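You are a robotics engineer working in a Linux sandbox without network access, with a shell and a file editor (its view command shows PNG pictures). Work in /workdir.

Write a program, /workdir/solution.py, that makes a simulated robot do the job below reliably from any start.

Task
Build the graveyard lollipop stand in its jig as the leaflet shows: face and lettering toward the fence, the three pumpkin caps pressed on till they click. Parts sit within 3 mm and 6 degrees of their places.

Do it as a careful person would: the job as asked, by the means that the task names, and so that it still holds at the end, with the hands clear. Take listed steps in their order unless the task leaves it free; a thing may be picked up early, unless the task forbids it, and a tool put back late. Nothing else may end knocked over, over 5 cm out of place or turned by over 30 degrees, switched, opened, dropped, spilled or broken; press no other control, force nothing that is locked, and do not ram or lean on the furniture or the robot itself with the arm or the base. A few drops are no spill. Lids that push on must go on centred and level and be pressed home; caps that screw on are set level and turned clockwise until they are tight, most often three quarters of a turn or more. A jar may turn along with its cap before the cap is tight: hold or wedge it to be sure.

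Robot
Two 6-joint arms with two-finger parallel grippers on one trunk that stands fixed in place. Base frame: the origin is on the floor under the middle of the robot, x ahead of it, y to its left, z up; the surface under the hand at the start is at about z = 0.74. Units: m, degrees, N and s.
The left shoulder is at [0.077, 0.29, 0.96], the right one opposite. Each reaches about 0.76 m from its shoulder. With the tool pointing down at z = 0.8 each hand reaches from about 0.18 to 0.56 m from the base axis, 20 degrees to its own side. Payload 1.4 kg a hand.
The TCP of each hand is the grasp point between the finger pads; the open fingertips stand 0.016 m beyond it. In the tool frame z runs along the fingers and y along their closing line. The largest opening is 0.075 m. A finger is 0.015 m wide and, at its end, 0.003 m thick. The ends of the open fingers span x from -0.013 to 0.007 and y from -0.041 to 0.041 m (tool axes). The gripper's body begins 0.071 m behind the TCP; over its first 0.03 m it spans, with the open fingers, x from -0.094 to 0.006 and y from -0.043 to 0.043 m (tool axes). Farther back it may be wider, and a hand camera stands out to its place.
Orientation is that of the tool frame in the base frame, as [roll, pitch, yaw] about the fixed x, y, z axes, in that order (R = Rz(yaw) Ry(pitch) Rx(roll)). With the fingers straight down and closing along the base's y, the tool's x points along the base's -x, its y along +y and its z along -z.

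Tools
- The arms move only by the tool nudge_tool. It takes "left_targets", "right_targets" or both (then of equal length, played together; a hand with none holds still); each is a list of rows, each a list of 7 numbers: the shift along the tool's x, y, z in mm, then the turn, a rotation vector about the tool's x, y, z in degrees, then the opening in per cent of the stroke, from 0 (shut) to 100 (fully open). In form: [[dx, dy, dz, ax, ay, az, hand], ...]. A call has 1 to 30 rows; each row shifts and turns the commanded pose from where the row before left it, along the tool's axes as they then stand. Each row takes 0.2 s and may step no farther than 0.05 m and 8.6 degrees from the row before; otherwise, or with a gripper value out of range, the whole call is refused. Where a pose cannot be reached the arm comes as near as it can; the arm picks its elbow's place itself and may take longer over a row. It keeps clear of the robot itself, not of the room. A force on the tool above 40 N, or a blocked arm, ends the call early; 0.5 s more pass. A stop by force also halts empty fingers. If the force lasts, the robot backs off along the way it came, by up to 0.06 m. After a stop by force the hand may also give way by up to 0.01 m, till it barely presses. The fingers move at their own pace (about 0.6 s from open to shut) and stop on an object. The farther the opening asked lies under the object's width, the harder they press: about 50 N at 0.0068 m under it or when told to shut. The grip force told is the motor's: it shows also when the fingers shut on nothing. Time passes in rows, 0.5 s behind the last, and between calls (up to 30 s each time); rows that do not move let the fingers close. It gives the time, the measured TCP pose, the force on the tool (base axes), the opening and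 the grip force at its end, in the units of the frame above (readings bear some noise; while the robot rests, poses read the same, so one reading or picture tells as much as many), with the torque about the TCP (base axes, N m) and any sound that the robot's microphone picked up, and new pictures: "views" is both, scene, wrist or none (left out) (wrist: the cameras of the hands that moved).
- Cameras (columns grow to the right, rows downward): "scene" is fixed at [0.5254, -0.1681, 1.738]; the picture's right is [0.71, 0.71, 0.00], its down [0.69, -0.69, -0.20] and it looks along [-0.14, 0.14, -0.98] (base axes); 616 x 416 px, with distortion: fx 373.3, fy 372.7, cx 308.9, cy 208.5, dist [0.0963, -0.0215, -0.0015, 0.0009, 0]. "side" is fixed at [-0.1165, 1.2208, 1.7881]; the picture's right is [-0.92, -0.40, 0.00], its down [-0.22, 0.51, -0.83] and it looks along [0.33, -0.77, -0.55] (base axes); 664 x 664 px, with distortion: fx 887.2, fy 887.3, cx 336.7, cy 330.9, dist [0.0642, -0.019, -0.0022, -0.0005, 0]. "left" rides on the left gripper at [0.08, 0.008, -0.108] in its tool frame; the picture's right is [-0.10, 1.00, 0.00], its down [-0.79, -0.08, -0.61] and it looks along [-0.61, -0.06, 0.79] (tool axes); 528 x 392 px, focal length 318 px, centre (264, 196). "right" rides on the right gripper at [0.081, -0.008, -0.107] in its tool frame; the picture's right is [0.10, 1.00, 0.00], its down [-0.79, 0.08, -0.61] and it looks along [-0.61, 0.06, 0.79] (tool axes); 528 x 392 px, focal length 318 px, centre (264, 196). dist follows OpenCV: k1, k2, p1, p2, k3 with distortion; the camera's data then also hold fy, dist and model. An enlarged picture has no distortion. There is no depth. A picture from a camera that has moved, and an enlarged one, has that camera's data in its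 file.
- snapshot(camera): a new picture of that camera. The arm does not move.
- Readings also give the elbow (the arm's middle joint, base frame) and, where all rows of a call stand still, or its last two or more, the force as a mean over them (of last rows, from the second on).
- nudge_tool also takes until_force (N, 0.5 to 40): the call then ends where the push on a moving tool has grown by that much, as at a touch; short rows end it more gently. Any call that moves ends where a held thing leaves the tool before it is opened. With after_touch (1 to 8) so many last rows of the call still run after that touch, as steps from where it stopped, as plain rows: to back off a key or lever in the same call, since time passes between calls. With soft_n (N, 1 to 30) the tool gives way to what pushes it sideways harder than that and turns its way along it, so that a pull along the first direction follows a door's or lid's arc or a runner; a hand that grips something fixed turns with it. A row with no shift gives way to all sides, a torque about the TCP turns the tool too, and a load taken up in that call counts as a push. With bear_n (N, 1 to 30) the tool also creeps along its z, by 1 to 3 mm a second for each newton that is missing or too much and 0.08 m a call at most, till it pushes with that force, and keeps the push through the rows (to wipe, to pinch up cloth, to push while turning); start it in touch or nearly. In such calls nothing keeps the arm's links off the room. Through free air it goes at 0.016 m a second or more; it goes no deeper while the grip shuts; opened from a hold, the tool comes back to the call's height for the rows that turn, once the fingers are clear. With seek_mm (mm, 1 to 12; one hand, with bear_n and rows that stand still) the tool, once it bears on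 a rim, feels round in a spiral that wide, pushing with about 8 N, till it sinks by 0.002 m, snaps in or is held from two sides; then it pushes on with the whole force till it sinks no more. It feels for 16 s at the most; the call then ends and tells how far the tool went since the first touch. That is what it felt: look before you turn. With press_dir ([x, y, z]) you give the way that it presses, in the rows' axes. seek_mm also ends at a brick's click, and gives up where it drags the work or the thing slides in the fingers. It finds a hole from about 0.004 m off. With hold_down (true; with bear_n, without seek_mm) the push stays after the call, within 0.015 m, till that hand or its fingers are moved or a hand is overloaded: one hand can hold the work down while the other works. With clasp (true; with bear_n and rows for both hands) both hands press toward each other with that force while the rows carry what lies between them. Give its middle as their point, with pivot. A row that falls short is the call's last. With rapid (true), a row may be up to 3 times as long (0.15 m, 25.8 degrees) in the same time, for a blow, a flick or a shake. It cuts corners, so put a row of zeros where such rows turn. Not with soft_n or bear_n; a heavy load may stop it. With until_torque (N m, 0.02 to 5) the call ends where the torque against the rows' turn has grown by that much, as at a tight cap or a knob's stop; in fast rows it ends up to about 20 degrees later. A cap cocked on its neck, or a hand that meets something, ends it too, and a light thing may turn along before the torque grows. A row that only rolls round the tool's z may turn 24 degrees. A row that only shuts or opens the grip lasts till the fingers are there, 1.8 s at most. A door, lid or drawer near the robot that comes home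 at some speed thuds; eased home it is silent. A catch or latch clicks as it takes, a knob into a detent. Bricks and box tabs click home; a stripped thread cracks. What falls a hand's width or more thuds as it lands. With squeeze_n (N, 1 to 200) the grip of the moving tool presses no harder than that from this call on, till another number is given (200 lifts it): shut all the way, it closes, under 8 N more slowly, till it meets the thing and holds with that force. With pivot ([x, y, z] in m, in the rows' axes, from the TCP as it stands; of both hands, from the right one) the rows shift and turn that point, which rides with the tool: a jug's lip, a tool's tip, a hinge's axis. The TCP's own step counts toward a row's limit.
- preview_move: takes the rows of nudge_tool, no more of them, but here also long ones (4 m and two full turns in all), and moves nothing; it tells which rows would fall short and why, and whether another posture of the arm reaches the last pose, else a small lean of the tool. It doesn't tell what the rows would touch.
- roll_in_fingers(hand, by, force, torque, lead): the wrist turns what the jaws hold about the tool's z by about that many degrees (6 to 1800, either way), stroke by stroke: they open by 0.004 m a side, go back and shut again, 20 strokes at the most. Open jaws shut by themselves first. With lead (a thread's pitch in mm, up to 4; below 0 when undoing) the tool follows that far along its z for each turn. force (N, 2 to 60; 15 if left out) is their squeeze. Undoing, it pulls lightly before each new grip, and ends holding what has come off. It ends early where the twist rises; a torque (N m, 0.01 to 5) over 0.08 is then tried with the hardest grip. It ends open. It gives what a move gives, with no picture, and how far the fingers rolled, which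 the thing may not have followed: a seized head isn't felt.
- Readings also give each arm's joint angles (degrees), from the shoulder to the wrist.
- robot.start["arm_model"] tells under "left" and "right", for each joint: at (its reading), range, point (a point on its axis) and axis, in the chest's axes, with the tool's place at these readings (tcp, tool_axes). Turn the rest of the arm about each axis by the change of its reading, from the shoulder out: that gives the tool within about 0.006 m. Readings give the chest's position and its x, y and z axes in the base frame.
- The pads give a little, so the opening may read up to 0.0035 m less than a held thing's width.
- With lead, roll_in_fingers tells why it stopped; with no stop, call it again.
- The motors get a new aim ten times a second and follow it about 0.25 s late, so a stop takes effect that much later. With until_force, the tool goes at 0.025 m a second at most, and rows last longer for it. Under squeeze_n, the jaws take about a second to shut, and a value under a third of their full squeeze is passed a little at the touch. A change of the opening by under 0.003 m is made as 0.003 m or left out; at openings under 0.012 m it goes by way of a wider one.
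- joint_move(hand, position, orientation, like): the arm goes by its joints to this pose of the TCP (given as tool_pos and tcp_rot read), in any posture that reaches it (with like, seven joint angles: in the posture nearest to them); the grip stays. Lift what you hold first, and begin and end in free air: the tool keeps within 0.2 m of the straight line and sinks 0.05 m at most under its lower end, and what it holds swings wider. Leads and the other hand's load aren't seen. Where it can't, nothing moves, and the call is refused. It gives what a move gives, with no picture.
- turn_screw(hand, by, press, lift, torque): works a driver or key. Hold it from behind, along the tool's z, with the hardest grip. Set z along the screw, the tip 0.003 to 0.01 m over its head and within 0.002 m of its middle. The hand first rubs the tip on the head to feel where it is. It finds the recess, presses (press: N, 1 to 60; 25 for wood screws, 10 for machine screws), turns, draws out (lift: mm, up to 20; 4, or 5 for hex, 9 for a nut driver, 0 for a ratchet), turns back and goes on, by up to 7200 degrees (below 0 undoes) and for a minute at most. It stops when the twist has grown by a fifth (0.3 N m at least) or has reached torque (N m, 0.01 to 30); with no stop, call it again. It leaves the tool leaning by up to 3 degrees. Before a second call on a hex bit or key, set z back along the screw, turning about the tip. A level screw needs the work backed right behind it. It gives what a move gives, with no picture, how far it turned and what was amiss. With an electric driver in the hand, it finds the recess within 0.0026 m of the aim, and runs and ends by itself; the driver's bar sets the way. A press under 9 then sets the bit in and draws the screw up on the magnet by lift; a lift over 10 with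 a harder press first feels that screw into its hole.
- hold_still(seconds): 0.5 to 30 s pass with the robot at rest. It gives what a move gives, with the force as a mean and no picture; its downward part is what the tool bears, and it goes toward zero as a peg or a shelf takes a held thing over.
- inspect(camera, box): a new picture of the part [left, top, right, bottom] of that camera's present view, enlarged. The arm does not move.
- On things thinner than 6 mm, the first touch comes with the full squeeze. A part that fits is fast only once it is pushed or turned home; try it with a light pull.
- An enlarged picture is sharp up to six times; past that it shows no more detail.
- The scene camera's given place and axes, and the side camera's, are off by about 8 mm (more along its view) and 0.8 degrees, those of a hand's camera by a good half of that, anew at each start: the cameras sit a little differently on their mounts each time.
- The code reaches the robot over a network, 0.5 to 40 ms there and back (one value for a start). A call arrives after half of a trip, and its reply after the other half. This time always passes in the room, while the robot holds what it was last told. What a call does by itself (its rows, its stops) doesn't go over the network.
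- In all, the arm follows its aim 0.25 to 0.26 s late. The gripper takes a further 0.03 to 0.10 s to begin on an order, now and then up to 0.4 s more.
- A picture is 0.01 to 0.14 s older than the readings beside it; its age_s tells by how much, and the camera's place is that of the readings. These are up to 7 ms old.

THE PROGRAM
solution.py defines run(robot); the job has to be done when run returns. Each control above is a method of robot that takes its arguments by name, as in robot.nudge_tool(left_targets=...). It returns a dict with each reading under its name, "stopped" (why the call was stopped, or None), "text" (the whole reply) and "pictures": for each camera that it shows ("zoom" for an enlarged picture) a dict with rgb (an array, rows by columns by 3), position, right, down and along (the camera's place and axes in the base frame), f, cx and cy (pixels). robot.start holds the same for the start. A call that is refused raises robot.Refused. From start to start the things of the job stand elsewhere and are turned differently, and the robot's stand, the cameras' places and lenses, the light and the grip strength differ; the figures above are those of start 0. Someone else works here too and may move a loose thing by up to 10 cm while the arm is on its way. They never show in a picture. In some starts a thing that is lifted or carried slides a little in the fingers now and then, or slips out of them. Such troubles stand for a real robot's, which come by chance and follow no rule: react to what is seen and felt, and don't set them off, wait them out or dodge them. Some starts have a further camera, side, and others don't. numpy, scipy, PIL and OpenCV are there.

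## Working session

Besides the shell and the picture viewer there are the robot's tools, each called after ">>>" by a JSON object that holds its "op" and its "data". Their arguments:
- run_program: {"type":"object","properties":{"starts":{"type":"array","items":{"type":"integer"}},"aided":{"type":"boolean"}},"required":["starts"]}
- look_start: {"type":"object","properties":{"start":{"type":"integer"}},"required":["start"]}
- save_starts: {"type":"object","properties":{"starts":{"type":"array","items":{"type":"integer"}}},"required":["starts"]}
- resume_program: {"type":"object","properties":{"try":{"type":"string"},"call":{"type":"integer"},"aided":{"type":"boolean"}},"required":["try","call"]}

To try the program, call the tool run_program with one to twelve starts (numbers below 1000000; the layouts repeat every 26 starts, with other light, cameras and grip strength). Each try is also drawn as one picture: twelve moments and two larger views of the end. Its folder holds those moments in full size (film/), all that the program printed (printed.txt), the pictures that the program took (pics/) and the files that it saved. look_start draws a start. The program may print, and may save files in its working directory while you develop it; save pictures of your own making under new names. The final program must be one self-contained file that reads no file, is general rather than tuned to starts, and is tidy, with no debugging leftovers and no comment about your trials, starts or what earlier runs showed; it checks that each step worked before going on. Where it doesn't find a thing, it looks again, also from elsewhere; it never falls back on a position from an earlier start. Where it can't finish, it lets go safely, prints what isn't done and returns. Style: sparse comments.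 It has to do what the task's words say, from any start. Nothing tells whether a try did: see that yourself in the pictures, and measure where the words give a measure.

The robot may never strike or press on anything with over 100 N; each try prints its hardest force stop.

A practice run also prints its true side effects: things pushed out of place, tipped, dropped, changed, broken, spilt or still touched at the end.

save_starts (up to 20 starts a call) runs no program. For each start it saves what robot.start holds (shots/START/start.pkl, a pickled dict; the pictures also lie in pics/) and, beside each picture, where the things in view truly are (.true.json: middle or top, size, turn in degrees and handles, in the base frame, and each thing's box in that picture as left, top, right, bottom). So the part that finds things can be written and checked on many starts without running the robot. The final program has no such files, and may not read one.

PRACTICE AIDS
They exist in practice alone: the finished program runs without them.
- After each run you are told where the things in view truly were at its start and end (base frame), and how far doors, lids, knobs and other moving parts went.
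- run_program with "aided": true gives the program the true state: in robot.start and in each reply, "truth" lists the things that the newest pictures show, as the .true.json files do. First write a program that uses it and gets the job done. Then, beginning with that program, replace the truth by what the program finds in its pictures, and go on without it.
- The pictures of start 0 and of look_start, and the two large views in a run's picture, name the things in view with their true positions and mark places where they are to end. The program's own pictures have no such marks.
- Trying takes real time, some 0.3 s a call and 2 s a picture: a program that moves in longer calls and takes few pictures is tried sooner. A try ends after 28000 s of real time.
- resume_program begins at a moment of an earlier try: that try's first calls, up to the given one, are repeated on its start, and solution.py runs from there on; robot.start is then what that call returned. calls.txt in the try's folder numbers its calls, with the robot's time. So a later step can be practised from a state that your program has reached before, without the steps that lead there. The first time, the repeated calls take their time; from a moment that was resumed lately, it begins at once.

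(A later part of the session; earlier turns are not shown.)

```bash
cd /workdir && cat src/30_vision.py src/40_room.py
```

```text
# ------------------------------------------------------------------ vision

# Per material: log(r/g), log(b/g), their tolerances, and the range of log brightness.
COLOURS = {
    'green': (-0.39, -0.68, 0.14, 0.25, 3.0, 5.3),
    'bark': (0.31, -0.54, 0.14, 0.22, 2.0, 3.9),
    'white': (0.03, -0.33, 0.11, 0.17, 3.8, 6.0),
    'stone': (0.02, -0.30, 0.10, 0.16, 3.2, 4.9),
    'stick': (-0.02, -0.31, 0.10, 0.15, 4.1, 6.0),
    'wood': (0.15, -0.63, 0.11, 0.18, 3.3, 5.3),
    'pine': (0.09, -0.55, 0.09, 0.14, 3.8, 5.4),
    'paper': (-0.03, -0.30, 0.08, 0.12, 4.1, 6.0),
    'black': (0.05, -0.30, 0.18, 0.20, 0.0, 4.0),
    'orange': (0.61, -1.12, 0.16, 0.30, 3.2, 5.0),
    'yellow': (0.28, -1.70, 0.15, 0.45, 3.2, 5.2),
    'purple': (0.73, 0.35, 0.30, 0.40, 2.6, 4.8),
    'red': (1.30, -0.60, 0.38, 0.32, 2.6, 4.8),
}
BASE_RGB = np.array([62.0, 97.0, 46.0])


def likeness(logs, material):
    red, blue, red_tol, blue_tol, dark, bright = COLOURS[material]
    r, g, b = logs[..., 0], logs[..., 1], logs[..., 2]
    level = (r + g + b) / 3
    off = (np.maximum(dark - level, 0) + np.maximum(level - bright, 0)) / 0.15
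    return np.exp(-0.5 * (((r - g - red) / red_tol) ** 2 + ((b - g - blue) / blue_tol) ** 2 + off ** 2))


def sample(image, uv):
    uv = (uv - 0.5).astype(np.float32)
    return cv2.remap(image, uv[..., 0], uv[..., 1], cv2.INTER_LINEAR, borderMode=cv2.BORDER_REPLICATE)


class Eye:
    """A camera at one moment; all its pictures share the pose and the hands that stood in its way."""

    def __init__(self, guess, balance=1.0, blockers=()):
        self.guess, self.balance, self.blockers = guess, balance, list(blockers)

    @property
    def pose(self):
        return self.guess.pose


class View:
    def __init__(self, picture, eye):
        self.eye, self.f = eye, picture['f']
        self.centre = np.array([picture['cx'], picture['cy']])
        self.size = np.array(picture['rgb'].shape[1::-1])
        self.picture, self.raw = picture, picture['rgb']
        self.rgb = cv2.GaussianBlur((self.raw * eye.balance).astype(np.float32), (0, 0), 0.8)
        self.logs = np.log(self.rgb + 8)
        self.maps = {}

    def pixels(self, local):
        return self.centre + self.f * local[..., :2] / np.maximum(local[..., 2:], 1e-3)

    def project(self, X):
        return self.pixels(apply(inv(self.eye.pose), X))

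    def ground(self, uv, z):
        """Where the rays through these pixels meet the level z."""
        ray = np.concatenate([(uv - self.centre) / self.f, np.ones(np.shape(uv)[:-1] + (1,))], -1)
        ray = ray @ self.eye.pose[:3, :3].T
        return self.eye.pose[:3, 3] + ray * (z - self.eye.pose[2, 3]) / ray[..., 2:]

    def shows(self, uv, margin=3):
        return ((uv > margin) & (uv < self.size - margin)).all(-1)

    def colour(self, material, blur=0):
        if (material, blur) not in self.maps:
            self.maps[material, blur] = (cv2.GaussianBlur(self.colour(material), (0, 0), blur) if blur
                                         else likeness(self.logs, material))
        return self.maps[material, blur]

    def contrast(self, blur):
        """Edge strength in eight directions, widened by blur."""
        if blur not in self.maps:
            if blur:
                width = np.ones((2 * int(blur / 2) + 1,) * 2, np.uint8)
                layers = [cv2.GaussianBlur(cv2.dilate(m, width), (0, 0), 0.7 * blur) for m in self.contrast(0)]
            else:
                smooth = cv2.GaussianBlur(np.log(self.rgb + 20), (0, 0), 1.0)
                gx, gy = (cv2.Sobel(smooth, cv2.CV_32F, i, 1 - i) / 8 for i in (1, 0))
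                xx, xy, yy = (gx * gx).sum(2), (gx * gy).sum(2), (gy * gy).sum(2)
                power = xx + yy + 1e-9
                layers = []
                for a in np.arange(8) * np.pi / 8:
                    share = (xx * np.cos(a) ** 2 + xy * np.sin(2 * a) + yy * np.sin(a) ** 2) / power
                    layers.append((share ** 6 * power / (power + 0.06 ** 2)).astype(np.float32))
            self.maps[blur] = np.array(layers)
        return self.maps[blur]


def hidden(origin, X, blockers):
    """Which of the points X lie behind one of the (shape, pose) blockers."""
    out = np.zeros(len(X), bool)
    length = norm(X - origin, axis=1)
    rays = unit(X - origin)
    for shape, pose in blockers:
        to = apply(pose, shape.middle) - origin
        near = ~out & (norm(np.cross(rays, to), axis=1) < shape.radius) & (norm(to) - shape.radius < length)
        if near.any():
            depth = shape.cast(apply(inv(pose), origin), rays[near] @ pose[:3, :3])[0]
            out[near] = depth < length[near] - 1.5 * MM
    return out


RIM, FOLD, MARK = range(3)


class Outline:
    """Points along the edges that a shape shows in a view, with normals that point outward."""

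    def __init__(self, shape, pose, view, blockers=(), count=350, margin=-3):
        local = inv(view.eye.pose) @ pose
        origin = inv(local)[:3, 3]
        E, marks = shape.edges, shape.marks
        front1, front2 = (((origin - E[:, :3]) * E[:, k:k + 3]).sum(1) > 0 for k in (6, 9))
        E = E[(front1 != front2) | (front1 & ((E[:, 6:9] * E[:, 9:12]).sum(1) < 0.5))]
        marks = marks[(unit(origin - marks[:, :3]) * marks[:, 6:]).sum(1) > 0.15]
        a, b = np.vstack([E[:, :3], marks[:, :3]]), np.vstack([E[:, 3:6], marks[:, 3:6]])
        away = np.vstack([E[:, 6:9] + E[:, 9:12], np.cross(marks[:, 3:6] - marks[:, :3], marks[:, 6:])])
        piece = np.r_[E[:, 12], np.full(len(marks), -1)].astype(int)

        ua, ub = view.pixels(apply(local, a)), view.pixels(apply(local, b))
        length = np.minimum(norm(ub - ua, axis=1), 3000)
        ends = np.cumsum(length)
        spots = np.arange(1.0, ends[-1], 2.0)
        k = np.searchsorted(ends, spots)
        X = b[k] + (a[k] - b[k]) * ((ends[k] - spots) / length[k])[:, None]
        Y = apply(local, X)
        keep = np.flatnonzero(view.shows(view.pixels(Y), -margin) & (Y[:, 2] > 0.03))
        stride = max(1, len(keep) // (2 * count))
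        keep, self.spacing = keep[::stride], 2.0 * stride
        k, X, Y = k[keep], X[keep], Y[keep]
        side = unit(np.cross(X - origin, b[k] - a[k]))
        side *= np.where((side * away[k]).sum(1) < 0, -1, 1)[:, None]
        pixel = Y[:, 2:] / view.f

        mark = piece[k] < 0
        inner, inner_piece, inner_normal = shape.cast(origin, X - 0.02 * MM * side - origin)
        outer, outer_piece, outer_normal = shape.cast(origin, X + 0.3 * pixel * side - origin)
        seen = np.isfinite(inner) & ((inner_piece == piece[k]) | (inner > 1 - 0.5 * MM / Y[:, 2]))
        material = shape.materials[np.where(mark, inner_piece, piece[k])]
        rim = ~np.isfinite(outer) | (shape.materials[outer_piece] != material)
        fold = (inner_normal * outer_normal).sum(1) < 0.6
        keep = np.flatnonzero(seen & (mark | rim | fold))
        keep = keep[~hidden(view.eye.pose[:3, 3], apply(pose, X[keep]), [*blockers, *view.eye.blockers])]
        self.X, self.material = X[keep], material[keep]
        self.kind = np.where(mark, MARK, np.where(rim, RIM, FOLD))[keep]
        self.uv = view.pixels(Y[keep])
        self.sharpness = 1 / pixel[keep, 0]
        self.normal = unit((side[keep] @ local[:3, :3].T)[:, :2])
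        self.view = view

    def __len__(self):
        return len(self.X)

    def score(self, poses, blur):
        """How well the picture agrees with the outline at each pose, summed over its points."""
        view = self.view
        pick = np.arange(0, len(self), max(1, len(self) // 100))
        local = (inv(view.eye.pose) @ poses).astype(np.float32)
        uv = view.pixels(self.X[pick].astype(np.float32) @ local[:, :3, :3].transpose(0, 2, 1) + local[:, None, :3, 3])
        shown = view.shows(uv, 1)
        n = self.normal[pick]
        turn = np.round(np.arctan2(n[:, 1], n[:, 0]) * 8 / np.pi).astype(int) % 8
        ij = np.clip(uv, 0, view.size - 1).astype(int)
        total = view.contrast(blur)[turn, ij[..., 1], ij[..., 0]]
        inward = -n * np.where(self.kind[pick] == MARK, -1, 1)[:, None] * (1.5 + blur)
        for material in set(self.material[pick]):
            of = self.material[pick] == material
            colour = view.colour(material, 0.6 * blur)
            total[:, of] += 0.7 * sample(colour, uv[:, of] + inward[of])
            total[:, of] -= 0.5 * sample(colour, uv[:, of] - inward[of]) * (self.kind[pick][of] != FOLD)
        return np.average(np.where(shown, total, 0.35), 1, np.where(self.kind[pick] == FOLD, 0.5, 1)) * len(self)

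    def match(self, reach):
        """Offset along each normal to the likeliest edge within reach (pixels), and its strength."""
        view, gap = self.view, 8
        steps = np.arange(-2 * np.ceil(reach) - gap, 2 * np.ceil(reach) + gap + 1) / 2
        uv = self.uv[:, None] + steps[:, None] * self.normal[:, None]
        rgb = sample(view.rgb, uv)
        mid, inside, outside = slice(gap, -gap), slice(gap - 5, -gap - 5), slice(gap + 5, 5 - gap)
        rise = rgb[:, gap + 2:2 - gap] - rgb[:, gap - 2:-gap - 2]
        slope = norm(rise, axis=2)
        level = norm(rise / (rgb[:, mid] + 20), axis=2)
        strength = level ** 2 / (level ** 2 + 0.13 ** 2)
        for material in set(self.material):
            of = self.material == material
            like = likeness(np.log(rgb[of] + 8), material)
            kind = self.kind[of, None]
            dark = np.where(rise[of, :, 1] > 0, 1.0, 0.6 if material == 'black' else 0.0)
            strength[of] *= np.where(kind == MARK, dark * (0.25 + 0.75 * like[:, outside]),
                                     np.where(kind == RIM, (0.4 + 0.6 * like[:, inside]) * (1 - 0.4 * like[:, outside]),
                                              0.6 * (0.3 + 0.7 * np.minimum(like[:, inside], like[:, outside]))))
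        peak = np.zeros(slope.shape, bool)
        peak[:, 1:-1] = (slope[:, 1:-1] >= slope[:, :-2]) & (slope[:, 1:-1] > slope[:, 2:])
        strength *= peak & view.shows(uv[:, mid], 2) & (np.abs(steps[mid]) <= reach)
        j = np.clip((strength * np.exp(-(steps[mid] / reach) ** 2)).argmax(1), 1, slope.shape[1] - 2)
        i = np.arange(len(j))
        bend = np.minimum(slope[i, j - 1] - 2 * slope[i, j] + slope[i, j + 1], -1e-6)
        return steps[mid][j] + np.clip(0.25 * (slope[i, j - 1] - slope[i, j + 1]) / bend, -0.5, 0.5), strength[i, j]

    def jacobian(self, pose):
        """Change of each point's place along its normal with a small motion of the shape."""
        X = apply(pose, self.X)
        eye = self.view.eye.pose
        Y = apply(inv(eye), X)
        g = np.c_[self.normal, -(self.normal * Y[:, :2]).sum(1) / Y[:, 2]] * self.view.f / Y[:, 2:] @ eye[:3, :3].T
        return np.c_[g, np.cross(X, g)]


def search(shape, guess, views, blockers=(), particles=1500):
    """Coarse match by annealed sampling; returns the best z of the guess."""
    outlines = [Outline(shape, guess.pose, view, blockers, 150, 60) for view in views]
    outlines = [o for o in outlines if len(o) > 5]
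    if not outlines:
        return np.zeros(6)
    J = np.vstack([o.jacobian(guess.pose) for o in outlines]) @ guess.gain()
    seen = J.T @ J / len(J)
    blurs = [b for b in (12, 6, 3) if b < 0.8 * np.sqrt(np.trace(seen))] + [1.5]
    count = sum(map(len, outlines))
    z = 1.3 * RNG.standard_normal((particles, 6))
    z[0] = 0
    for blur in np.repeat(blurs, 3):
        poses = guess.at(z)
        score = sum(o.score(poses, blur) for o in outlines) / count - 0.004 * (z * z).sum(1)
        best = z[np.argsort(-score)[:particles // 40]]
        jitter = np.linalg.cholesky(np.linalg.inv(seen / (0.5 * blur) ** 2 + 6 * np.eye(6)))
        steps = RNG.standard_normal((20 * len(best), 6)) @ jitter.T * RNG.uniform(0.3, 1.2, (20 * len(best), 1))
        z = np.vstack([best, np.repeat(best, 20, 0) + steps])
    return z[0]


class Fit:
    """Pose of a shape from picture edges.

    The poses of the eyes give way as far as they are uncertain, and each may see the shape a little swollen or shrunk.
    """

    def __init__(self, shape, guess, views, blockers=(), start=None):
        eyes = list(dict.fromkeys(view.eye for view in views))
        z = np.zeros((1 + len(eyes), 7))
        z[0, :6] = search(shape, guess, views, blockers) if start is None else start
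        cov = np.eye(z.size)
        self.support, self.points, self.weakest = 0.0, 0, 0.0
        for reach in (7.0, 6.0, 5.0, 3.5, 2.5, 2.0):
            found = []
            for view in views:
                k = 1 + eyes.index(view.eye)
                pose = view.eye.pose @ inv(view.eye.guess.at(z[k, :6])) @ guess.at(z[0, :6])
                outline = Outline(shape, pose, view, blockers)
                if len(outline):
                    J, rough = outline.jacobian(pose), shape.rough * outline.sharpness
                    A = np.zeros((len(J), *z.shape))
                    A[:, 0, :6], A[:, k, :6], A[:, k, 6] = J @ guess.gain(), -J @ view.eye.guess.gain(), rough
                    offset, strength = outline.match(reach + rough.mean())
                    alike = np.maximum(0.006 * outline.sharpness / outline.spacing, 1)
                    found.append((A.reshape(len(J), -1), offset - rough * z[k, 6], strength, rough, alike,
                                  np.where(outline.kind == FOLD, 0, k)))
            if not found:
                self.support, self.points, self.weakest = 0.0, 0, 0.0
                break
            A, offset, strength, rough, alike, seer = map(np.concatenate, zip(*found))
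            step = np.zeros(z.size)
            for scale in np.geomspace(reach / 2, max(0.6, reach / 5), 6):
                weight = strength / (1 + (offset - A @ step) ** 2 / (scale ** 2 + rough ** 2)) ** 2
                weight /= (1 + scale) ** 2 + alike * rough ** 2
                cov = np.linalg.inv(A.T @ (A * weight[:, None]) + np.eye(z.size))
                step = cov @ (A.T @ (weight * offset) - z.ravel())
            z += step.reshape(z.shape)
            agree = (np.abs(offset - A @ step) < np.hypot(1.3, rough)) * np.minimum(strength / 0.3, 1)
            agreeing, points = np.bincount(seer, agree, len(z))[1:], np.bincount(seer, None, len(z))[1:]
            self.points = int(points.sum())
            self.support = agreeing.sum() / max(self.points, 1)
            self.weakest = ((agreeing + 30 * self.support) / (points + 30)).min()
        z = z[:, :6]
        self.z = z[0]
        self.eyes = {eye: eye.guess.at(moved) for eye, moved in zip(eyes, z[1:])}
        self.guess = guess.narrowed(z[0], cov[:6, :6])
        self.pose = self.guess.pose
        self.seen = shape, views, blockers

    def seen_by(self, view):
        """The pose as it appears to the view's eye."""
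        return view.eye.pose @ inv(self.eyes[view.eye]) @ self.pose

    def merit(self):
        """The support, weighted by how well edges and colours agree."""
        shape, views, blockers = self.seen
        outlines = [Outline(shape, self.seen_by(view), view, blockers) for view in views]
        total = sum(o.score(self.seen_by(o.view)[None], 1.5)[0] for o in outlines if len(o))
        return self.support * total / (sum(map(len, outlines)) + 10)


def sight(eye, shape, pose, views, blockers=(), least=0.55):
    """Corrects the eye's pose by a shape of known pose. Returns the fit, or None if it is poor."""
    prior = eye.guess
    stand_in = Guess(pose, about=prior.about)
    stand_in.root = prior.root
    eye.guess = Guess(prior.pose)
    fit = Fit(shape, stand_in, views, blockers)
    if fit.support < least or fit.points < 30:
        eye.guess = prior
        return None
    eye.guess = Guess(pose @ inv(fit.pose) @ prior.pose, about=prior.about)
    eye.guess.root = fit.guess.root
    return fit


# --------------------------------------------------------------- clearance

FAR = 0.025
WIDE = 0.075


class Thing:
    """Something in the room; it counts as lost while its place is not known."""

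    def __init__(self, kind, pose=None, shape=None):
        self.kind, self.pose, self.shape = kind, pose, shape or SHAPES[kind]
        self.lost = pose is None
        self.racked = self.handled = False

    def put(self, pose):
        self.pose, self.lost = pose, False


def fixture(pose, x, y, z, kind='fixture'):
    return Thing(kind, pose, Shape([('wood', block(x, y, z))]))


def zone(pose, x, y, z):
    """Space to keep out of; unlike a fixture it hides nothing."""
    return fixture(pose, x, y, z, 'zone')


def hand_spheres():
    """Rows of x, y, z, radius, and the side to which the sphere moves as the hand opens."""
    rows = []
    for z in (14.5, 11.5, 7.5, 2.5, -4, -11, -19, -29, -41, -56):
        r = np.interp(-z, (-16, 0, 13, 40, 56), (1.5, 3.25, 4.75, 9.5, 13.5))
        back = np.interp(-z, (-16, 32, 53), (-6, -50, -94))
        rows += [(x, side * r, z, r, side * 500) for x in np.linspace(back + r, 6 - r, 5) for side in (-1, 1)]
    rows += [(x, y, -78, 14, 0) for x in np.linspace(-85, -3, 5) for y in np.linspace(-34, 34, 4)]
    rows += [(-44, 0, z, 33, 0) for z in (-112, -140, -168, -196)]
    rows += [(x, 0, -122, 12, 0) for x in (-5, 10, 25, 40, 55, 70)]
    rows += [(87, y, -119, 17, 0) for y in (-9, 9)]
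    return np.array(rows) * MM


HAND = hand_spheres()
LIMBS = [np.array(rows) * MM for rows in (
    [(0, 0, z, 45) for z in (100, 180, 264)],
    [(-60, 0, z, 40) for z in (20, 75, 130, 185)],
    [(0, 0, 0, 45), (0, 0, 74, 38), (-40, 0, 74, 38), (-68, 0, 74, 38)])]
OUTERMOST = np.union1d(ConvexHull(HAND[:, :3] + WIDE * HAND[:, 4:] * (0, 1, 0)).vertices, np.arange(20, len(HAND), 7))
RADII = np.concatenate([HAND[:, 3]] + [limb[:, 3] for limb in LIMBS])


def hand_at(tool, opening):
    return apply(tool, HAND[:, :3] + np.asarray(opening)[..., None, None] * HAND[:, 4:] * (0, 1, 0))


def arm_at(arm, q, opening):
    *frames, tool = links(arm.hand, q, arm.stand)
    return np.concatenate([hand_at(tool, opening)] + [apply(M, limb[:, :3]) for M, limb in zip(frames, LIMBS)], -2)


def gap_to_own_arm(hand, q):
    """Gap that is left before the robot would hold the hand off its own upper arm and mount."""
    upper, _, _, tool = links(hand, q)
    X = hand_at(np.eye(4), WIDE)[OUTERMOST]
    on_arm, on_mount = apply(inv(upper) @ tool, X), apply(tool, X) - mount(hand)
    return (np.minimum(norm(on_arm - np.clip(on_arm, 0, (0, 0, UPPER)), axis=-1) - 0.048,
                       norm(on_mount - np.clip(on_mount, (0, 0, -0.11), 0), axis=-1) - 0.065) - HAND[OUTERMOST, 3]).min(-1)


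def gap_to_things(X, radii, things):
    """Least gap between each set of spheres and the things, up to FAR."""
    gap = np.full(len(X), FAR)
    if not len(X):
        return gap
    flat = X.reshape(-1, 3).astype(np.float32)
    tree = cKDTree(flat, balanced_tree=False, compact_nodes=False, leafsize=64)
    for thing in things:
        shape = thing.shape
        near = np.array(tree.query_ball_point(apply(thing.pose, shape.middle), shape.radius + radii.max() + FAR), int)
        local = apply(inv(thing.pose), flat[near].reshape(-1, 3))
        row, r = near // X.shape[1], radii[near % X.shape[1]]
        close = outside(local, shape.low, shape.high) - r < np.maximum(gap[row], 0)
        np.minimum.at(gap, row[close], shape.distance(local[close]) - r[close])
    return gap


def gap_to_spheres(X, radii, Y, other_radii):
    """Least gap between each set of spheres and the spheres Y."""
    gap = np.empty(len(X))
    for i in range(0, len(X), 40):
        A = X[i:i + 40]
        squares = (A * A).sum(-1)[..., None] + (Y * Y).sum(-1) - 2 * A @ Y.T
        gap[i:i + 40] = ((np.sqrt(np.maximum(squares, 0)) - other_radii).min(-1) - radii).min(-1)
    return gap


def gap_to_room(X, radii, things):
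    return np.minimum(gap_to_things(X, radii, things), (X[..., 2] - radii).min(-1) - TABLE_Z + 2 * MM)


def shaded(origin, X, Y, radii):
    """Which of the points X lie behind one of the spheres Y, seen from origin."""
    rays, to = unit(X - origin), Y - origin
    along = rays @ to.T
    return (((to * to).sum(1) - along ** 2 < radii ** 2) & (along > 0)
            & (along < norm(X - origin, axis=1)[:, None])).any(1)
```

```bash
cd /workdir && cat src/50_rig.py src/55_calibrate.py
```

```text
# ------------------------------------------------------------------- robot

# Unknowns of an arm: joint zeros, sag under load, shift and turn of its camera and of its mount, shift of its tool.
ARM_SPREAD = np.r_[0.5, 0.5, 0.5, 2.6, 1.6, 2.8, 0, 0.025, 0.06, 0.14, 0, 0, [4.5 * MM] * 3, [0.35 * DEG] * 3,
                   [2 * MM] * 3, 0.25 * DEG, 0.3 * DEG, 0, [3.5 * MM] * 3]
SAG = np.array([0, 0.025, 0.04, 0.16, 0, 0])
DOWNWARD = np.array([0.0, 30, 90, 60, 90, 0])
BASE_SPREAD = np.array([0.02, 0.02, 1.5])
PLAY = 0.07
LEVER = np.array([0.5, 0.5, 0.4, 0.25, 0.2, 0.1]) * DEG
FRICTION = np.array([0.2, 0.5, -0.7, 0.7, 0.5, 0.5])
STIFFNESS = np.array([80.0, 80, 80, 10, 10, 10]) * DEG
PARKED = np.array([0.0, -48, 124, 73, 90, 0])
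RAISED = np.array([0.0, -30, 75, 25, 90, 0])


def zero_errors(read, errors):
    return errors[..., :6] + (SAG + errors[..., 6:12]) * gravity(read)


def tool_shift(hand, errors):
    """The shift with which the readings make up for the joint zeros while the tool points down."""
    return errors[..., 24:] + 1.1 * (forward(hand, DOWNWARD) - forward(hand, DOWNWARD + errors[..., :6]))[..., :3, 3]


def true_joints(hand, read, errors):
    return displaced(hand, read + zero_errors(read, errors), tool_shift(hand, errors))


def true_stand(hand, errors):
    at = frame(None, mount(hand))
    return at @ rx(-0.4 * SIDE[hand]) @ ry(-0.35) @ motion(errors[..., 18:24]) @ inv(at)


def camera_pose(picture):
    axes = np.array([picture['right'], picture['down'], picture['along']]).T
    return frame(Rotation.from_matrix(axes).as_matrix(), picture['position'])


class Arm:
    def __init__(self, hand):
        self.hand = hand
        self.errors = np.zeros(len(ARM_SPREAD))
        self.stand = true_stand(hand, self.errors)
        self.balance = np.ones(3)
        self.opening = WIDE
        self.held = self.grip = self.span = self.aim = None
        self.stopped = False

    def note(self, reply):
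        def value(name):
            return np.array(reply[f'{self.hand}_{name}'], float)

        self.reading = frame(Rotation.from_euler('xyz', value('tcp_rot'), degrees=True).as_matrix(), value('tool_pos'))
        self.read = inverse(self.hand, self.reading)
        if not self.read[2] > STRAIGHT + 4:
            self.read = np.delete(value('joint angles'), 2)
        self.width, self.force = float(value('grip_width')), value('ft_force')
        if self.held:
            self.held.pose = self.pose @ self.grip

    def forward(self, q):
        return forward(self.hand, q, self.stand)

    def inverse(self, pose):
        return inverse(self.hand, inv(self.stand) @ pose)

    @property
    def q(self):
        return true_joints(self.hand, self.read, self.errors)

    @property
    def pose(self):
        return self.forward(self.q)

    @property
    def commanded(self):
        q = true_joints(self.hand, inverse(self.hand, self.aim), self.errors)
        return q if np.isfinite(q).all() else self.q

    @property
    def lens(self):
        return LENS[self.hand] @ motion(self.errors[12:18])

    def about_read(self, q):
        q = displaced(self.hand, q, tool_shift(self.hand, self.errors), -1)
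        return q - zero_errors(q - zero_errors(q, self.errors), self.errors)

    def as_read(self, q):
        read = self.about_read(q)
        return 2 * read - self.about_read(true_joints(self.hand, read, self.errors))

    def leeway(self, q):
        """Room to each joint's limits, in degrees; other limits of the posture are scaled to count alike."""
        read = self.about_read(q)
        room = np.minimum(read - Q_LOW, Q_HIGH - read)
        room[..., 0] = np.minimum(room[..., 0], (np.minimum(wrist_radius(read), wrist_radius(q)) - 0.05) / 0.004)
        elbow = np.array((read[..., 2] - STRAIGHT - 7) / 2.5)
        folded = (read[..., 2] > 118) & (room.min(-1) > -9)
        elbow[folded] = gap_to_own_arm(self.hand, read[folded]) / (0.8 * MM)
        room[..., 2] = np.minimum(room[..., 2], elbow)
        return np.nan_to_num(room, nan=-9)

    def strain(self, q):
        """Cost of postures: it grows toward the limits and is infinite past them."""
        room = self.leeway(q)
        return np.where(room.min(-1) > 0, np.exp(-np.abs(room) / 4).sum(-1), np.inf)

    def lean(self, force, point):
        """How far the joints have to be sent beyond their place to push with the force at the point."""
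        wrench = np.r_[force, np.cross(point - self.pose[:3, 3], force)]
        return wrench @ jacobian(self.hand, self.q) / STIFFNESS

    def spheres(self, q=None, opening=None):
        """Centres and radii of the spheres round the arm and what it holds."""
        q = self.q if q is None else q
        X, radii = arm_at(self, q, self.width if opening is None else opening), RADII
        if self.held:
            skin = SKINS[self.held.kind]
            X = np.concatenate([X, apply(self.forward(q) @ self.grip, skin)], -2)
            radii = np.r_[radii, np.full(len(skin), MM)]
        return X, radii

    def hold(self):
        return Grip(self, inv(self.grip), self.span)

    def blockers(self):
        half = shift(y=self.width / 2)
        return [(FINGER, self.pose @ half), (FINGER, self.pose @ np.diag([1, -1, 1, 1]) @ half), (PALM, self.pose)]


SKINS = {kind: shape.skin() for kind, shape in SHAPES.items()}


class Rig:
    """Both arms, their calibration against the base, and the things round them."""

    def __init__(self, robot):
        self.robot = robot
        self.arms = [Arm(hand) for hand in SIDE]
        self.clicked = False
        self.note(robot.start)
        for arm in self.arms:
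            arm.aim = arm.reading
        self.things = [fixture(np.eye(4), (-130, 160), (-445, 445), (790, 854)),
                       zone(np.eye(4), (-130, 164), (-449, 449), (786, 858)),
                       zone(np.eye(4), (-130, 10), (-50, 50), (850, 1800))]
        self.base = None
        self.sightings = []
        self.z = np.zeros(3 + 2 * len(ARM_SPREAD))
        self.root = np.eye(len(self.z))

    def note(self, reply):
        for arm in self.arms:
            arm.note(reply)
        self.clicked |= any(sound in str(reply.get('heard')) for sound in ('snap', 'click'))
        return reply

    def other(self, arm):
        return self.arms[arm is self.arms[0]]

    def loose(self, *but):
        """The things whose place is known and that no hand holds."""
        held = [arm.held for arm in self.arms]
        return [thing for thing in self.things if not thing.lost and thing not in (*but, *held)]

    # Calibration

    def unknowns(self, z, arm):
        n = len(ARM_SPREAD)
        x, y, turn = np.moveaxis(z[..., :3] * BASE_SPREAD, -1, 0)
        first = 3 + n * self.arms.index(arm)
        return shift(x, y) @ self.first_base @ rz(turn), z[..., first:first + n] * ARM_SPREAD

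    def camera_on_base(self, z, arm, read):
        base, errors = self.unknowns(z, arm)
        tool = forward(arm.hand, true_joints(arm.hand, read, errors), true_stand(arm.hand, errors))
        return inv(base) @ tool @ LENS[arm.hand] @ motion(errors[..., 12:18])

    def sensitivity(self, arm, read):
        """Change of the camera's pose, in its own axes, with the unknowns and with the joints' play."""
        back = inv(self.camera_on_base(self.z, arm, read))
        by_z = twist(back @ self.camera_on_base(self.z + 0.01 * np.eye(len(self.z)), arm, read)).T / 0.01
        return by_z, twist(back @ self.camera_on_base(self.z, arm, read + PLAY * np.eye(6))).T

    def eye(self, arm):
        by_z, by_play = self.sensitivity(arm, arm.read)
        A = np.c_[1.5 * by_z @ self.root, 1.5 * by_play, np.diag([0.5 * MM] * 3 + [0.1 * DEG] * 3)]
        pose = arm.pose @ arm.lens
        guess = Guess(pose, about=pose)
        guess.root = np.linalg.cholesky(A @ A.T)
        return Eye(guess, arm.balance, self.hands())

    def learn(self, arm, eye):
        """Refits the unknowns with one more sighting of the base."""
        A = np.c_[adjoint(inv(eye.pose)) @ eye.guess.gain(), self.sensitivity(arm, arm.read)[1]]
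        whiten = np.linalg.inv(np.linalg.cholesky(A @ A.T + np.diag([0.2 * MM] * 3 + [0.03 * DEG] * 3) ** 2))
        self.sightings.append((arm, arm.read, inv(eye.pose) @ self.base.pose, whiten))
        self.adjust()

    def adjust(self):
        for _ in range(3):
            H, g = np.eye(len(self.z)), -self.z
            for seer, read, back, whiten in self.sightings:
                off = whiten @ twist(back @ self.camera_on_base(self.z, seer, read))
                J = whiten @ self.sensitivity(seer, read)[0]
                weight = 1 / np.sqrt(1 + (off @ off / 20) ** 2)
                H, g = H + weight * J.T @ J, g - weight * J.T @ off
            self.z = self.z + np.linalg.solve(H, g)
        self.root = np.linalg.cholesky(np.linalg.inv(H))
        for arm in self.arms:
            self.base.pose, arm.errors = self.unknowns(self.z, arm)
            arm.stand = true_stand(arm.hand, arm.errors)

    # Pictures

    def hands(self):
        return [blocker for arm in self.arms for blocker in arm.blockers()]

    def blockers(self, *but):
        return [(thing.shape, thing.pose) for thing in self.things
                if thing not in but and thing.kind != 'zone' and not thing.lost]

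    def wait(self):
        self.note(self.robot.hold_still(seconds=0.5))

    def look(self, arm):
        self.wait()
        return View(self.robot.snapshot(camera=arm.hand)['pictures'][arm.hand], self.eye(arm))

    def enlarge(self, camera, view, X, most=4.0):
        """An enlarged picture of the part of a view that shows the points X, or None."""
        uv = view.project(X)
        if not view.shows(uv, 0).any():
            return None
        uv = np.clip(uv, 0, view.size)
        size = view.size * max(((uv.max(0) - uv.min(0) + 16) / view.size).max(), 1 / most)
        if size[0] > 0.8 * view.size[0]:
            return None
        corner = np.clip((uv.max(0) + uv.min(0) - size) / 2, 0, view.size - size)
        box = [int(v) for v in (*corner, *(corner + size))]
        return View(self.robot.inspect(camera=camera, box=box)['pictures']['zoom'], view.eye)

    # Motion

    def clearance(self, arm, q, opening=None, things=None, apart=0.012):
        X, radii = arm.spheres(q, opening)
        return np.minimum(gap_to_room(X, radii, self.loose() if things is None else things),
                          gap_to_spheres(X, radii, *self.other(arm).spheres()) - apart)

    def send(self, arm, aims, **options):
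        """Plays commanded poses."""
        steps = twist(inv(np.concatenate([arm.aim[None], aims[:-1]])) @ aims) / np.repeat([MM, DEG], 3)
        rows = []
        for step in steps:
            count = int(max(norm(step[:3]) / 48, norm(step[3:]) / 8.4)) + 1
            parts = motion(np.arange(count + 1)[:, None] / count * step * np.repeat([MM, DEG], 3))
            rows += list(twist(inv(parts[:-1]) @ parts[1:]) / np.repeat([MM, DEG], 3))
        rows = np.c_[rows, np.full(len(rows), 100 * arm.opening / WIDE)]
        for i in range(0, len(rows), 30):
            try:
                reply = self.note(self.robot.nudge_tool(**{arm.hand + '_targets': rows[i:i + 30].tolist()}, **options))
            except self.robot.Refused as refusal:
                raise Trouble(f'a move was refused: {refusal}') from None
            arm.aim = arm.aim @ functools.reduce(np.matmul, motion(rows[i:i + 30, :6] * np.repeat([MM, DEG], 3)))
            if reply['stopped']:
                arm.aim, arm.stopped = arm.reading, True
                raise Trouble(f"the {arm.hand} arm was stopped: {reply['stopped']}")

    def follow(self, arm, path, tremble=0.0, fade=1.8):
        """Follows joint angles. A tremble, which dies away at the end, keeps the joints' friction from biasing them."""
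        tail = np.r_[np.arange(fade, 0.1, -0.2), 0, 0]
        sway = np.r_[np.full(len(path), tremble), tail] * (-1) ** np.arange(len(path) + len(tail))
        path = np.vstack([path] + [path[-1]] * len(tail)) + sway[:, None] * FRICTION
        self.send(arm, forward(arm.hand, arm.as_read(path)))

    def straight(self, arm, pose, step):
        """Joint angles along the straight way from the commanded pose."""
        start = arm.forward(arm.commanded)
        way = twist(inv(start) @ pose)
        count = int(max(norm(way[:3]) / step, norm(way[3:]) / DEG / 4)) + 1
        path = arm.inverse(between(start, pose, count))
        if np.isnan(path).any():
            raise Trouble('out of reach')
        return path

    def line(self, arm, pose, step=0.008, tremble=1.0, fade=1.2):
        self.follow(arm, self.straight(arm, pose, step), tremble, fade)

    def miss(self, arm, pose):
        off = twist(inv(arm.pose) @ pose)
        return norm(off[:3]) + 0.05 * norm(off[3:])

    def settle(self, arm, pose, within=1.0 * MM, tries=3, fade=1.8):
        """Moves to a pose in free air, making up for where the arm comes to rest."""
        for _ in range(tries):
            if self.miss(arm, pose) < within:
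                break
            self.line(arm, pose, fade=fade)
            arm.aim = arm.reading

    def set_opening(self, arm, opening, **options):
        opening = float(np.clip(opening, 0, WIDE))
        if opening != arm.opening:
            arm.opening = opening
            self.send(arm, np.array([arm.aim] * 3), **options)

    def waypoints(self, arm, ends):
        """Postures that may serve on the way between two others."""
        tools = arm.forward(ends)
        aside = np.repeat(tools, 12, 0)
        aside[:, :3, 3] += RNG.uniform((-0.03, -0.06, 0.01), (0.08, 0.06, 0.1), (24, 3))
        offsets = [shift(z=h) @ tools for h in (0.03, 0.07, 0.13)] + [tools @ shift(z=-d) for d in (0.04, 0.09)]
        blend = RNG.uniform(0, 1, (36, 1))
        high = blend * ends[0] + (1 - blend) * ends[1] + RNG.normal((0, -20, 0, 0, 0, 0), (15, 15, 18, 15, 15, 30), (36, 6))
        raised = [ends - (0, a, b, 0, 0, 0) for a, b in ((8, 0), (18, 0), (25, -15), (40, -25), (0, 15), (10, 25))]
        nodes = np.vstack([arm.inverse(np.concatenate([aside, *offsets])), *raised, high, PARKED, RAISED])
        return nodes[np.isfinite(arm.strain(nodes))]

    def way_out(self, arm, q, opening):
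        """Small steps that back the hand out of a cramped posture."""
        way, leeway = [q], min(arm.leeway(q).min(), 0)
        while len(way) < 16 and self.clearance(arm, way[-1][None], opening)[0] < 0.015:
            steps = way[-1] + unit(RNG.standard_normal((150, 6))) * 0.007 / LEVER
            steps = steps[arm.leeway(steps).min(1) >= leeway]
            if not len(steps):
                break
            tool = arm.forward(way[-1])
            moved = arm.forward(steps)[:, :3, 3] - tool[:3, 3]
            way.append(steps[np.argmax(self.clearance(arm, steps, opening) + 0.15 * moved @ (UP - tool[:3, 2]))])
        return np.array(way)

    def route(self, arm, goal):
        """Joint waypoints of a free way to the goal, or None."""
        opening = arm.width if arm.held else max(arm.width, arm.opening)
        way = self.connect(arm, np.array([arm.q, goal]), opening, 1.5 * MM)
        for slack in (1.5, 3, 5):
            if way is None:
                first, last = (self.way_out(arm, q, opening) for q in (arm.q, goal))
                way = self.connect(arm, np.array([first[-1], last[-1]]), opening, slack * MM)
                way = way if way is None else np.vstack([first[:-1], way, last[-2::-1]])
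        return way

    def connect(self, arm, ends, opening, slack):
        nodes = self.waypoints(arm, ends)
        nodes = np.vstack([ends, nodes[self.clearance(arm, nodes, opening) > 0.004]])
        at_ends, leeway = self.clearance(arm, ends, opening), min(arm.leeway(ends).min(), 0) - 1
        length = norm((nodes[:, None] - nodes) * LEVER, axis=2) + 0.03
        free = set()

        def blocked(i, j):
            q = np.linspace(nodes[i], nodes[j], int(length[i, j] / 0.008))
            need = (at_ends + 0.15 * norm((q[:, None] - ends) * LEVER, axis=2)).min(1)
            return (arm.leeway(q).min() < leeway
                    or (self.clearance(arm, q, opening) < np.minimum(need, 0.015) - slack).any())

        for _ in range(200):
            before = dijkstra(length, indices=0, return_predecessors=True)[1]
            if before[1] < 0:
                break
            way = [1]
            while way[0]:
                way.insert(0, before[way[0]])
            for i, j in zip(way, way[1:]):
                if (i, j) not in free and blocked(i, j):
                    length[i, j] = length[j, i] = np.inf
                    break
                free.add((i, j))
            else:
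                return nodes[way]
        return None

    def draw_out(self, arm):
        """Lifts the held part straight out of whatever it sits in."""
        lifts = shift(z=np.arange(0, 0.16, 0.005))
        lifts = lifts[np.isfinite(arm.inverse(lifts @ arm.pose)).all(1).cumprod() > 0]
        skins = apply(lifts @ arm.held.pose, SKINS[arm.held.kind])
        gaps = np.minimum(gap_to_things(skins, np.zeros(skins.shape[1]), self.loose()), 4 * MM)
        if len(gaps) and gaps[0] < 1 * MM:
            self.line(arm, lifts[gaps.argmax()] @ arm.pose, 0.004)

    def move(self, arm, goal):
        """Takes the arm to joint angles by a free way, parking the other arm if it is in the way."""
        if not np.isfinite(goal).all():
            raise Trouble('out of reach')
        if arm.held:
            self.draw_out(arm)
        other = self.other(arm)
        crowded = gap_to_spheres(*arm.spheres(goal[None]), *other.spheres())[0] < 0.012
        way = None if crowded else self.route(arm, goal)
        if way is None and norm((other.q - PARKED) * LEVER) > 0.02:
            self.travel(other, self.route(other, PARKED))
            way = self.route(arm, goal)
        self.travel(arm, way)

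    def travel(self, arm, way):
        if way is None:
            raise Trouble('no free way for the arm')
        path = []
        for a, b in zip(way, way[1:]):
            tools = arm.forward(np.linspace(a, b, 21))
            steps = twist(inv(tools[:-1]) @ tools[1:])
            count = int(20 * max(norm(steps[:, :3], axis=1).max() / 0.03, norm(steps[:, 3:], axis=1).max() / DEG / 7)) + 2
            share = np.linspace(0, 1, count + 1)[1:, None]
            path += [a + (b - a) * share, b[None]]
        path = np.vstack([way[0], *path])
        self.follow(arm, path[1:])
        arm.aim = arm.reading
        if self.miss(arm, arm.forward(way[-1])) > 0.025:
            self.follow(arm, path[norm((path - arm.q) * LEVER, axis=1).argmin()::-1])
            arm.aim = arm.reading
            raise Trouble('the arm fell short')

    def park(self, arm):
        if norm((arm.q - PARKED) * LEVER) > 0.02:
            self.move(arm, PARKED)

    def vantages(self, arm, point, distances, count=600, tilts=(-15, 60), lift=0.25):
        """Random postures from which the hand's camera has the point in view, clear of the fingers."""
        toward = point - mount(arm.hand)
        yaw = np.arctan2(toward[1], toward[0]) / DEG + RNG.uniform(-90, 90, count)
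        tools = tool_pose(yaw, RNG.uniform(*tilts, count), RNG.uniform(-110, 110, count) * RNG.uniform(0, 1, count) ** 0.5)
        spot = unit(np.array([0, -lift, 1])) * RNG.uniform(*distances, (count, 1))
        tools[:, :3, 3] = point - (tools @ arm.lens @ frame(None, spot))[:, :3, 3]
        q = arm.inverse(tools)
        return q[arm.strain(q) < 0.6]


# ------------------------------------------------------------- calibration

def straightened(picture):
    K = np.array([[picture['f'], 0, picture['cx'] - 0.5], [0, picture.get('fy', picture['f']), picture['cy'] - 0.5], [0, 0, 1]])
    square = K.copy()
    square[1, 1] = picture['f']
    return dict(picture, rgb=cv2.undistort(picture['rgb'], K, np.array(picture.get('dist', np.zeros(5))), None, square))


def greenish(rgb):
    logs = np.log(cv2.GaussianBlur(rgb, (0, 0), 1.0) + 8.0)
    return (logs[..., 1] - logs[..., 0] > 0.03) & (logs[..., 1] - logs[..., 2] > 0.2)


def find_base(picture):
    """The base's pose in a scene picture and that camera's colour balance, or None."""
    pose = camera_pose(picture)
    count, labels, stats, _ = cv2.connectedComponentsWithStats(greenish(picture['rgb']).astype(np.uint8))
    best = None
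    for k in 1 + np.argsort(-stats[1:, cv2.CC_STAT_AREA])[:6]:
        balance = BASE_RGB / np.median(picture['rgb'][labels == k], 0)
        view = View(picture, Eye(Guess(pose), balance))
        X = view.ground(np.argwhere(labels == k)[:, ::-1] + 0.5, BASE_Z)
        middle, sides, turn = cv2.minAreaRect(X[:, :2].astype(np.float32))
        if not (0.09 < min(sides) < 0.2 and 0.15 < max(sides) < 0.32):
            continue
        turn = (turn + 90 * (sides[0] > sides[1]) + 90) % 180 - 90
        fit = Fit(SHAPES['base'], Guess(shift(*middle, BASE_Z) @ rz(turn), (15, 15, 10), (0.5, 0.5, 4)), [view])
        if fit.support > (best[0] if best else 0.55):
            best = fit.support, shift(*fit.pose[:2, 3], BASE_Z) @ rz(heading(fit.pose)), balance
    return best and best[1:]


def next_vantage(rig, arm, first):
    """The view of the base that tells most about the unknowns."""
    q = rig.vantages(arm, rig.base.pose[:3, 3], (0.3, 0.38) if first else (0.2, 0.34), 3000, (-20, 50), 0.1)
    local = apply(inv(arm.forward(q) @ arm.lens), apply(rig.base.pose, SKINS['base']))
    framed = (np.abs(local[..., :2] / local[..., 2:]) < (0.75, 0.55)).all(-1).mean(1)
    q = q[framed > (0.9 if first else 0.75)][:300]
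    q = q[rig.clearance(arm, q) > 0.015][:40]
    noise = np.array([1 * MM] * 3 + [0.2 * DEG] * 3)[:, None]
    gains = []
    for each in q:
        A = rig.sensitivity(arm, arm.as_read(each))[0] @ rig.root / noise
        gains.append(np.linalg.slogdet(np.eye(6) + A @ A.T)[1] - 1.0 * norm((each - arm.q) * LEVER))
    if not gains:
        raise Trouble('no view of the base')
    return q[np.argmax(gains)]


def calibrate(rig, arm, wanted=12):
    seen = 0
    for _ in range(2 * wanted):
        rig.move(arm, next_vantage(rig, arm, seen < 2))
        view = rig.look(arm)
        green = greenish(view.raw)
        if seen < 3 and green.mean() > 0.05:
            arm.balance = BASE_RGB / np.median(view.raw[green], 0)
        root = view.eye.guess.root
        view.eye.guess.root = np.linalg.cholesky(root @ root.T + np.diag([4 * MM] * 3 + [1 * DEG] * 3) ** 2)
        view = View(view.picture, Eye(view.eye.guess, arm.balance, rig.hands()))
        if sight(view.eye, rig.base.shape, rig.base.pose, [view], least=0.7):
            rig.learn(arm, view.eye)
            seen += 1
            if seen == wanted:
                return
    raise Trouble(f'the {arm.hand} camera does not make out the base')
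```

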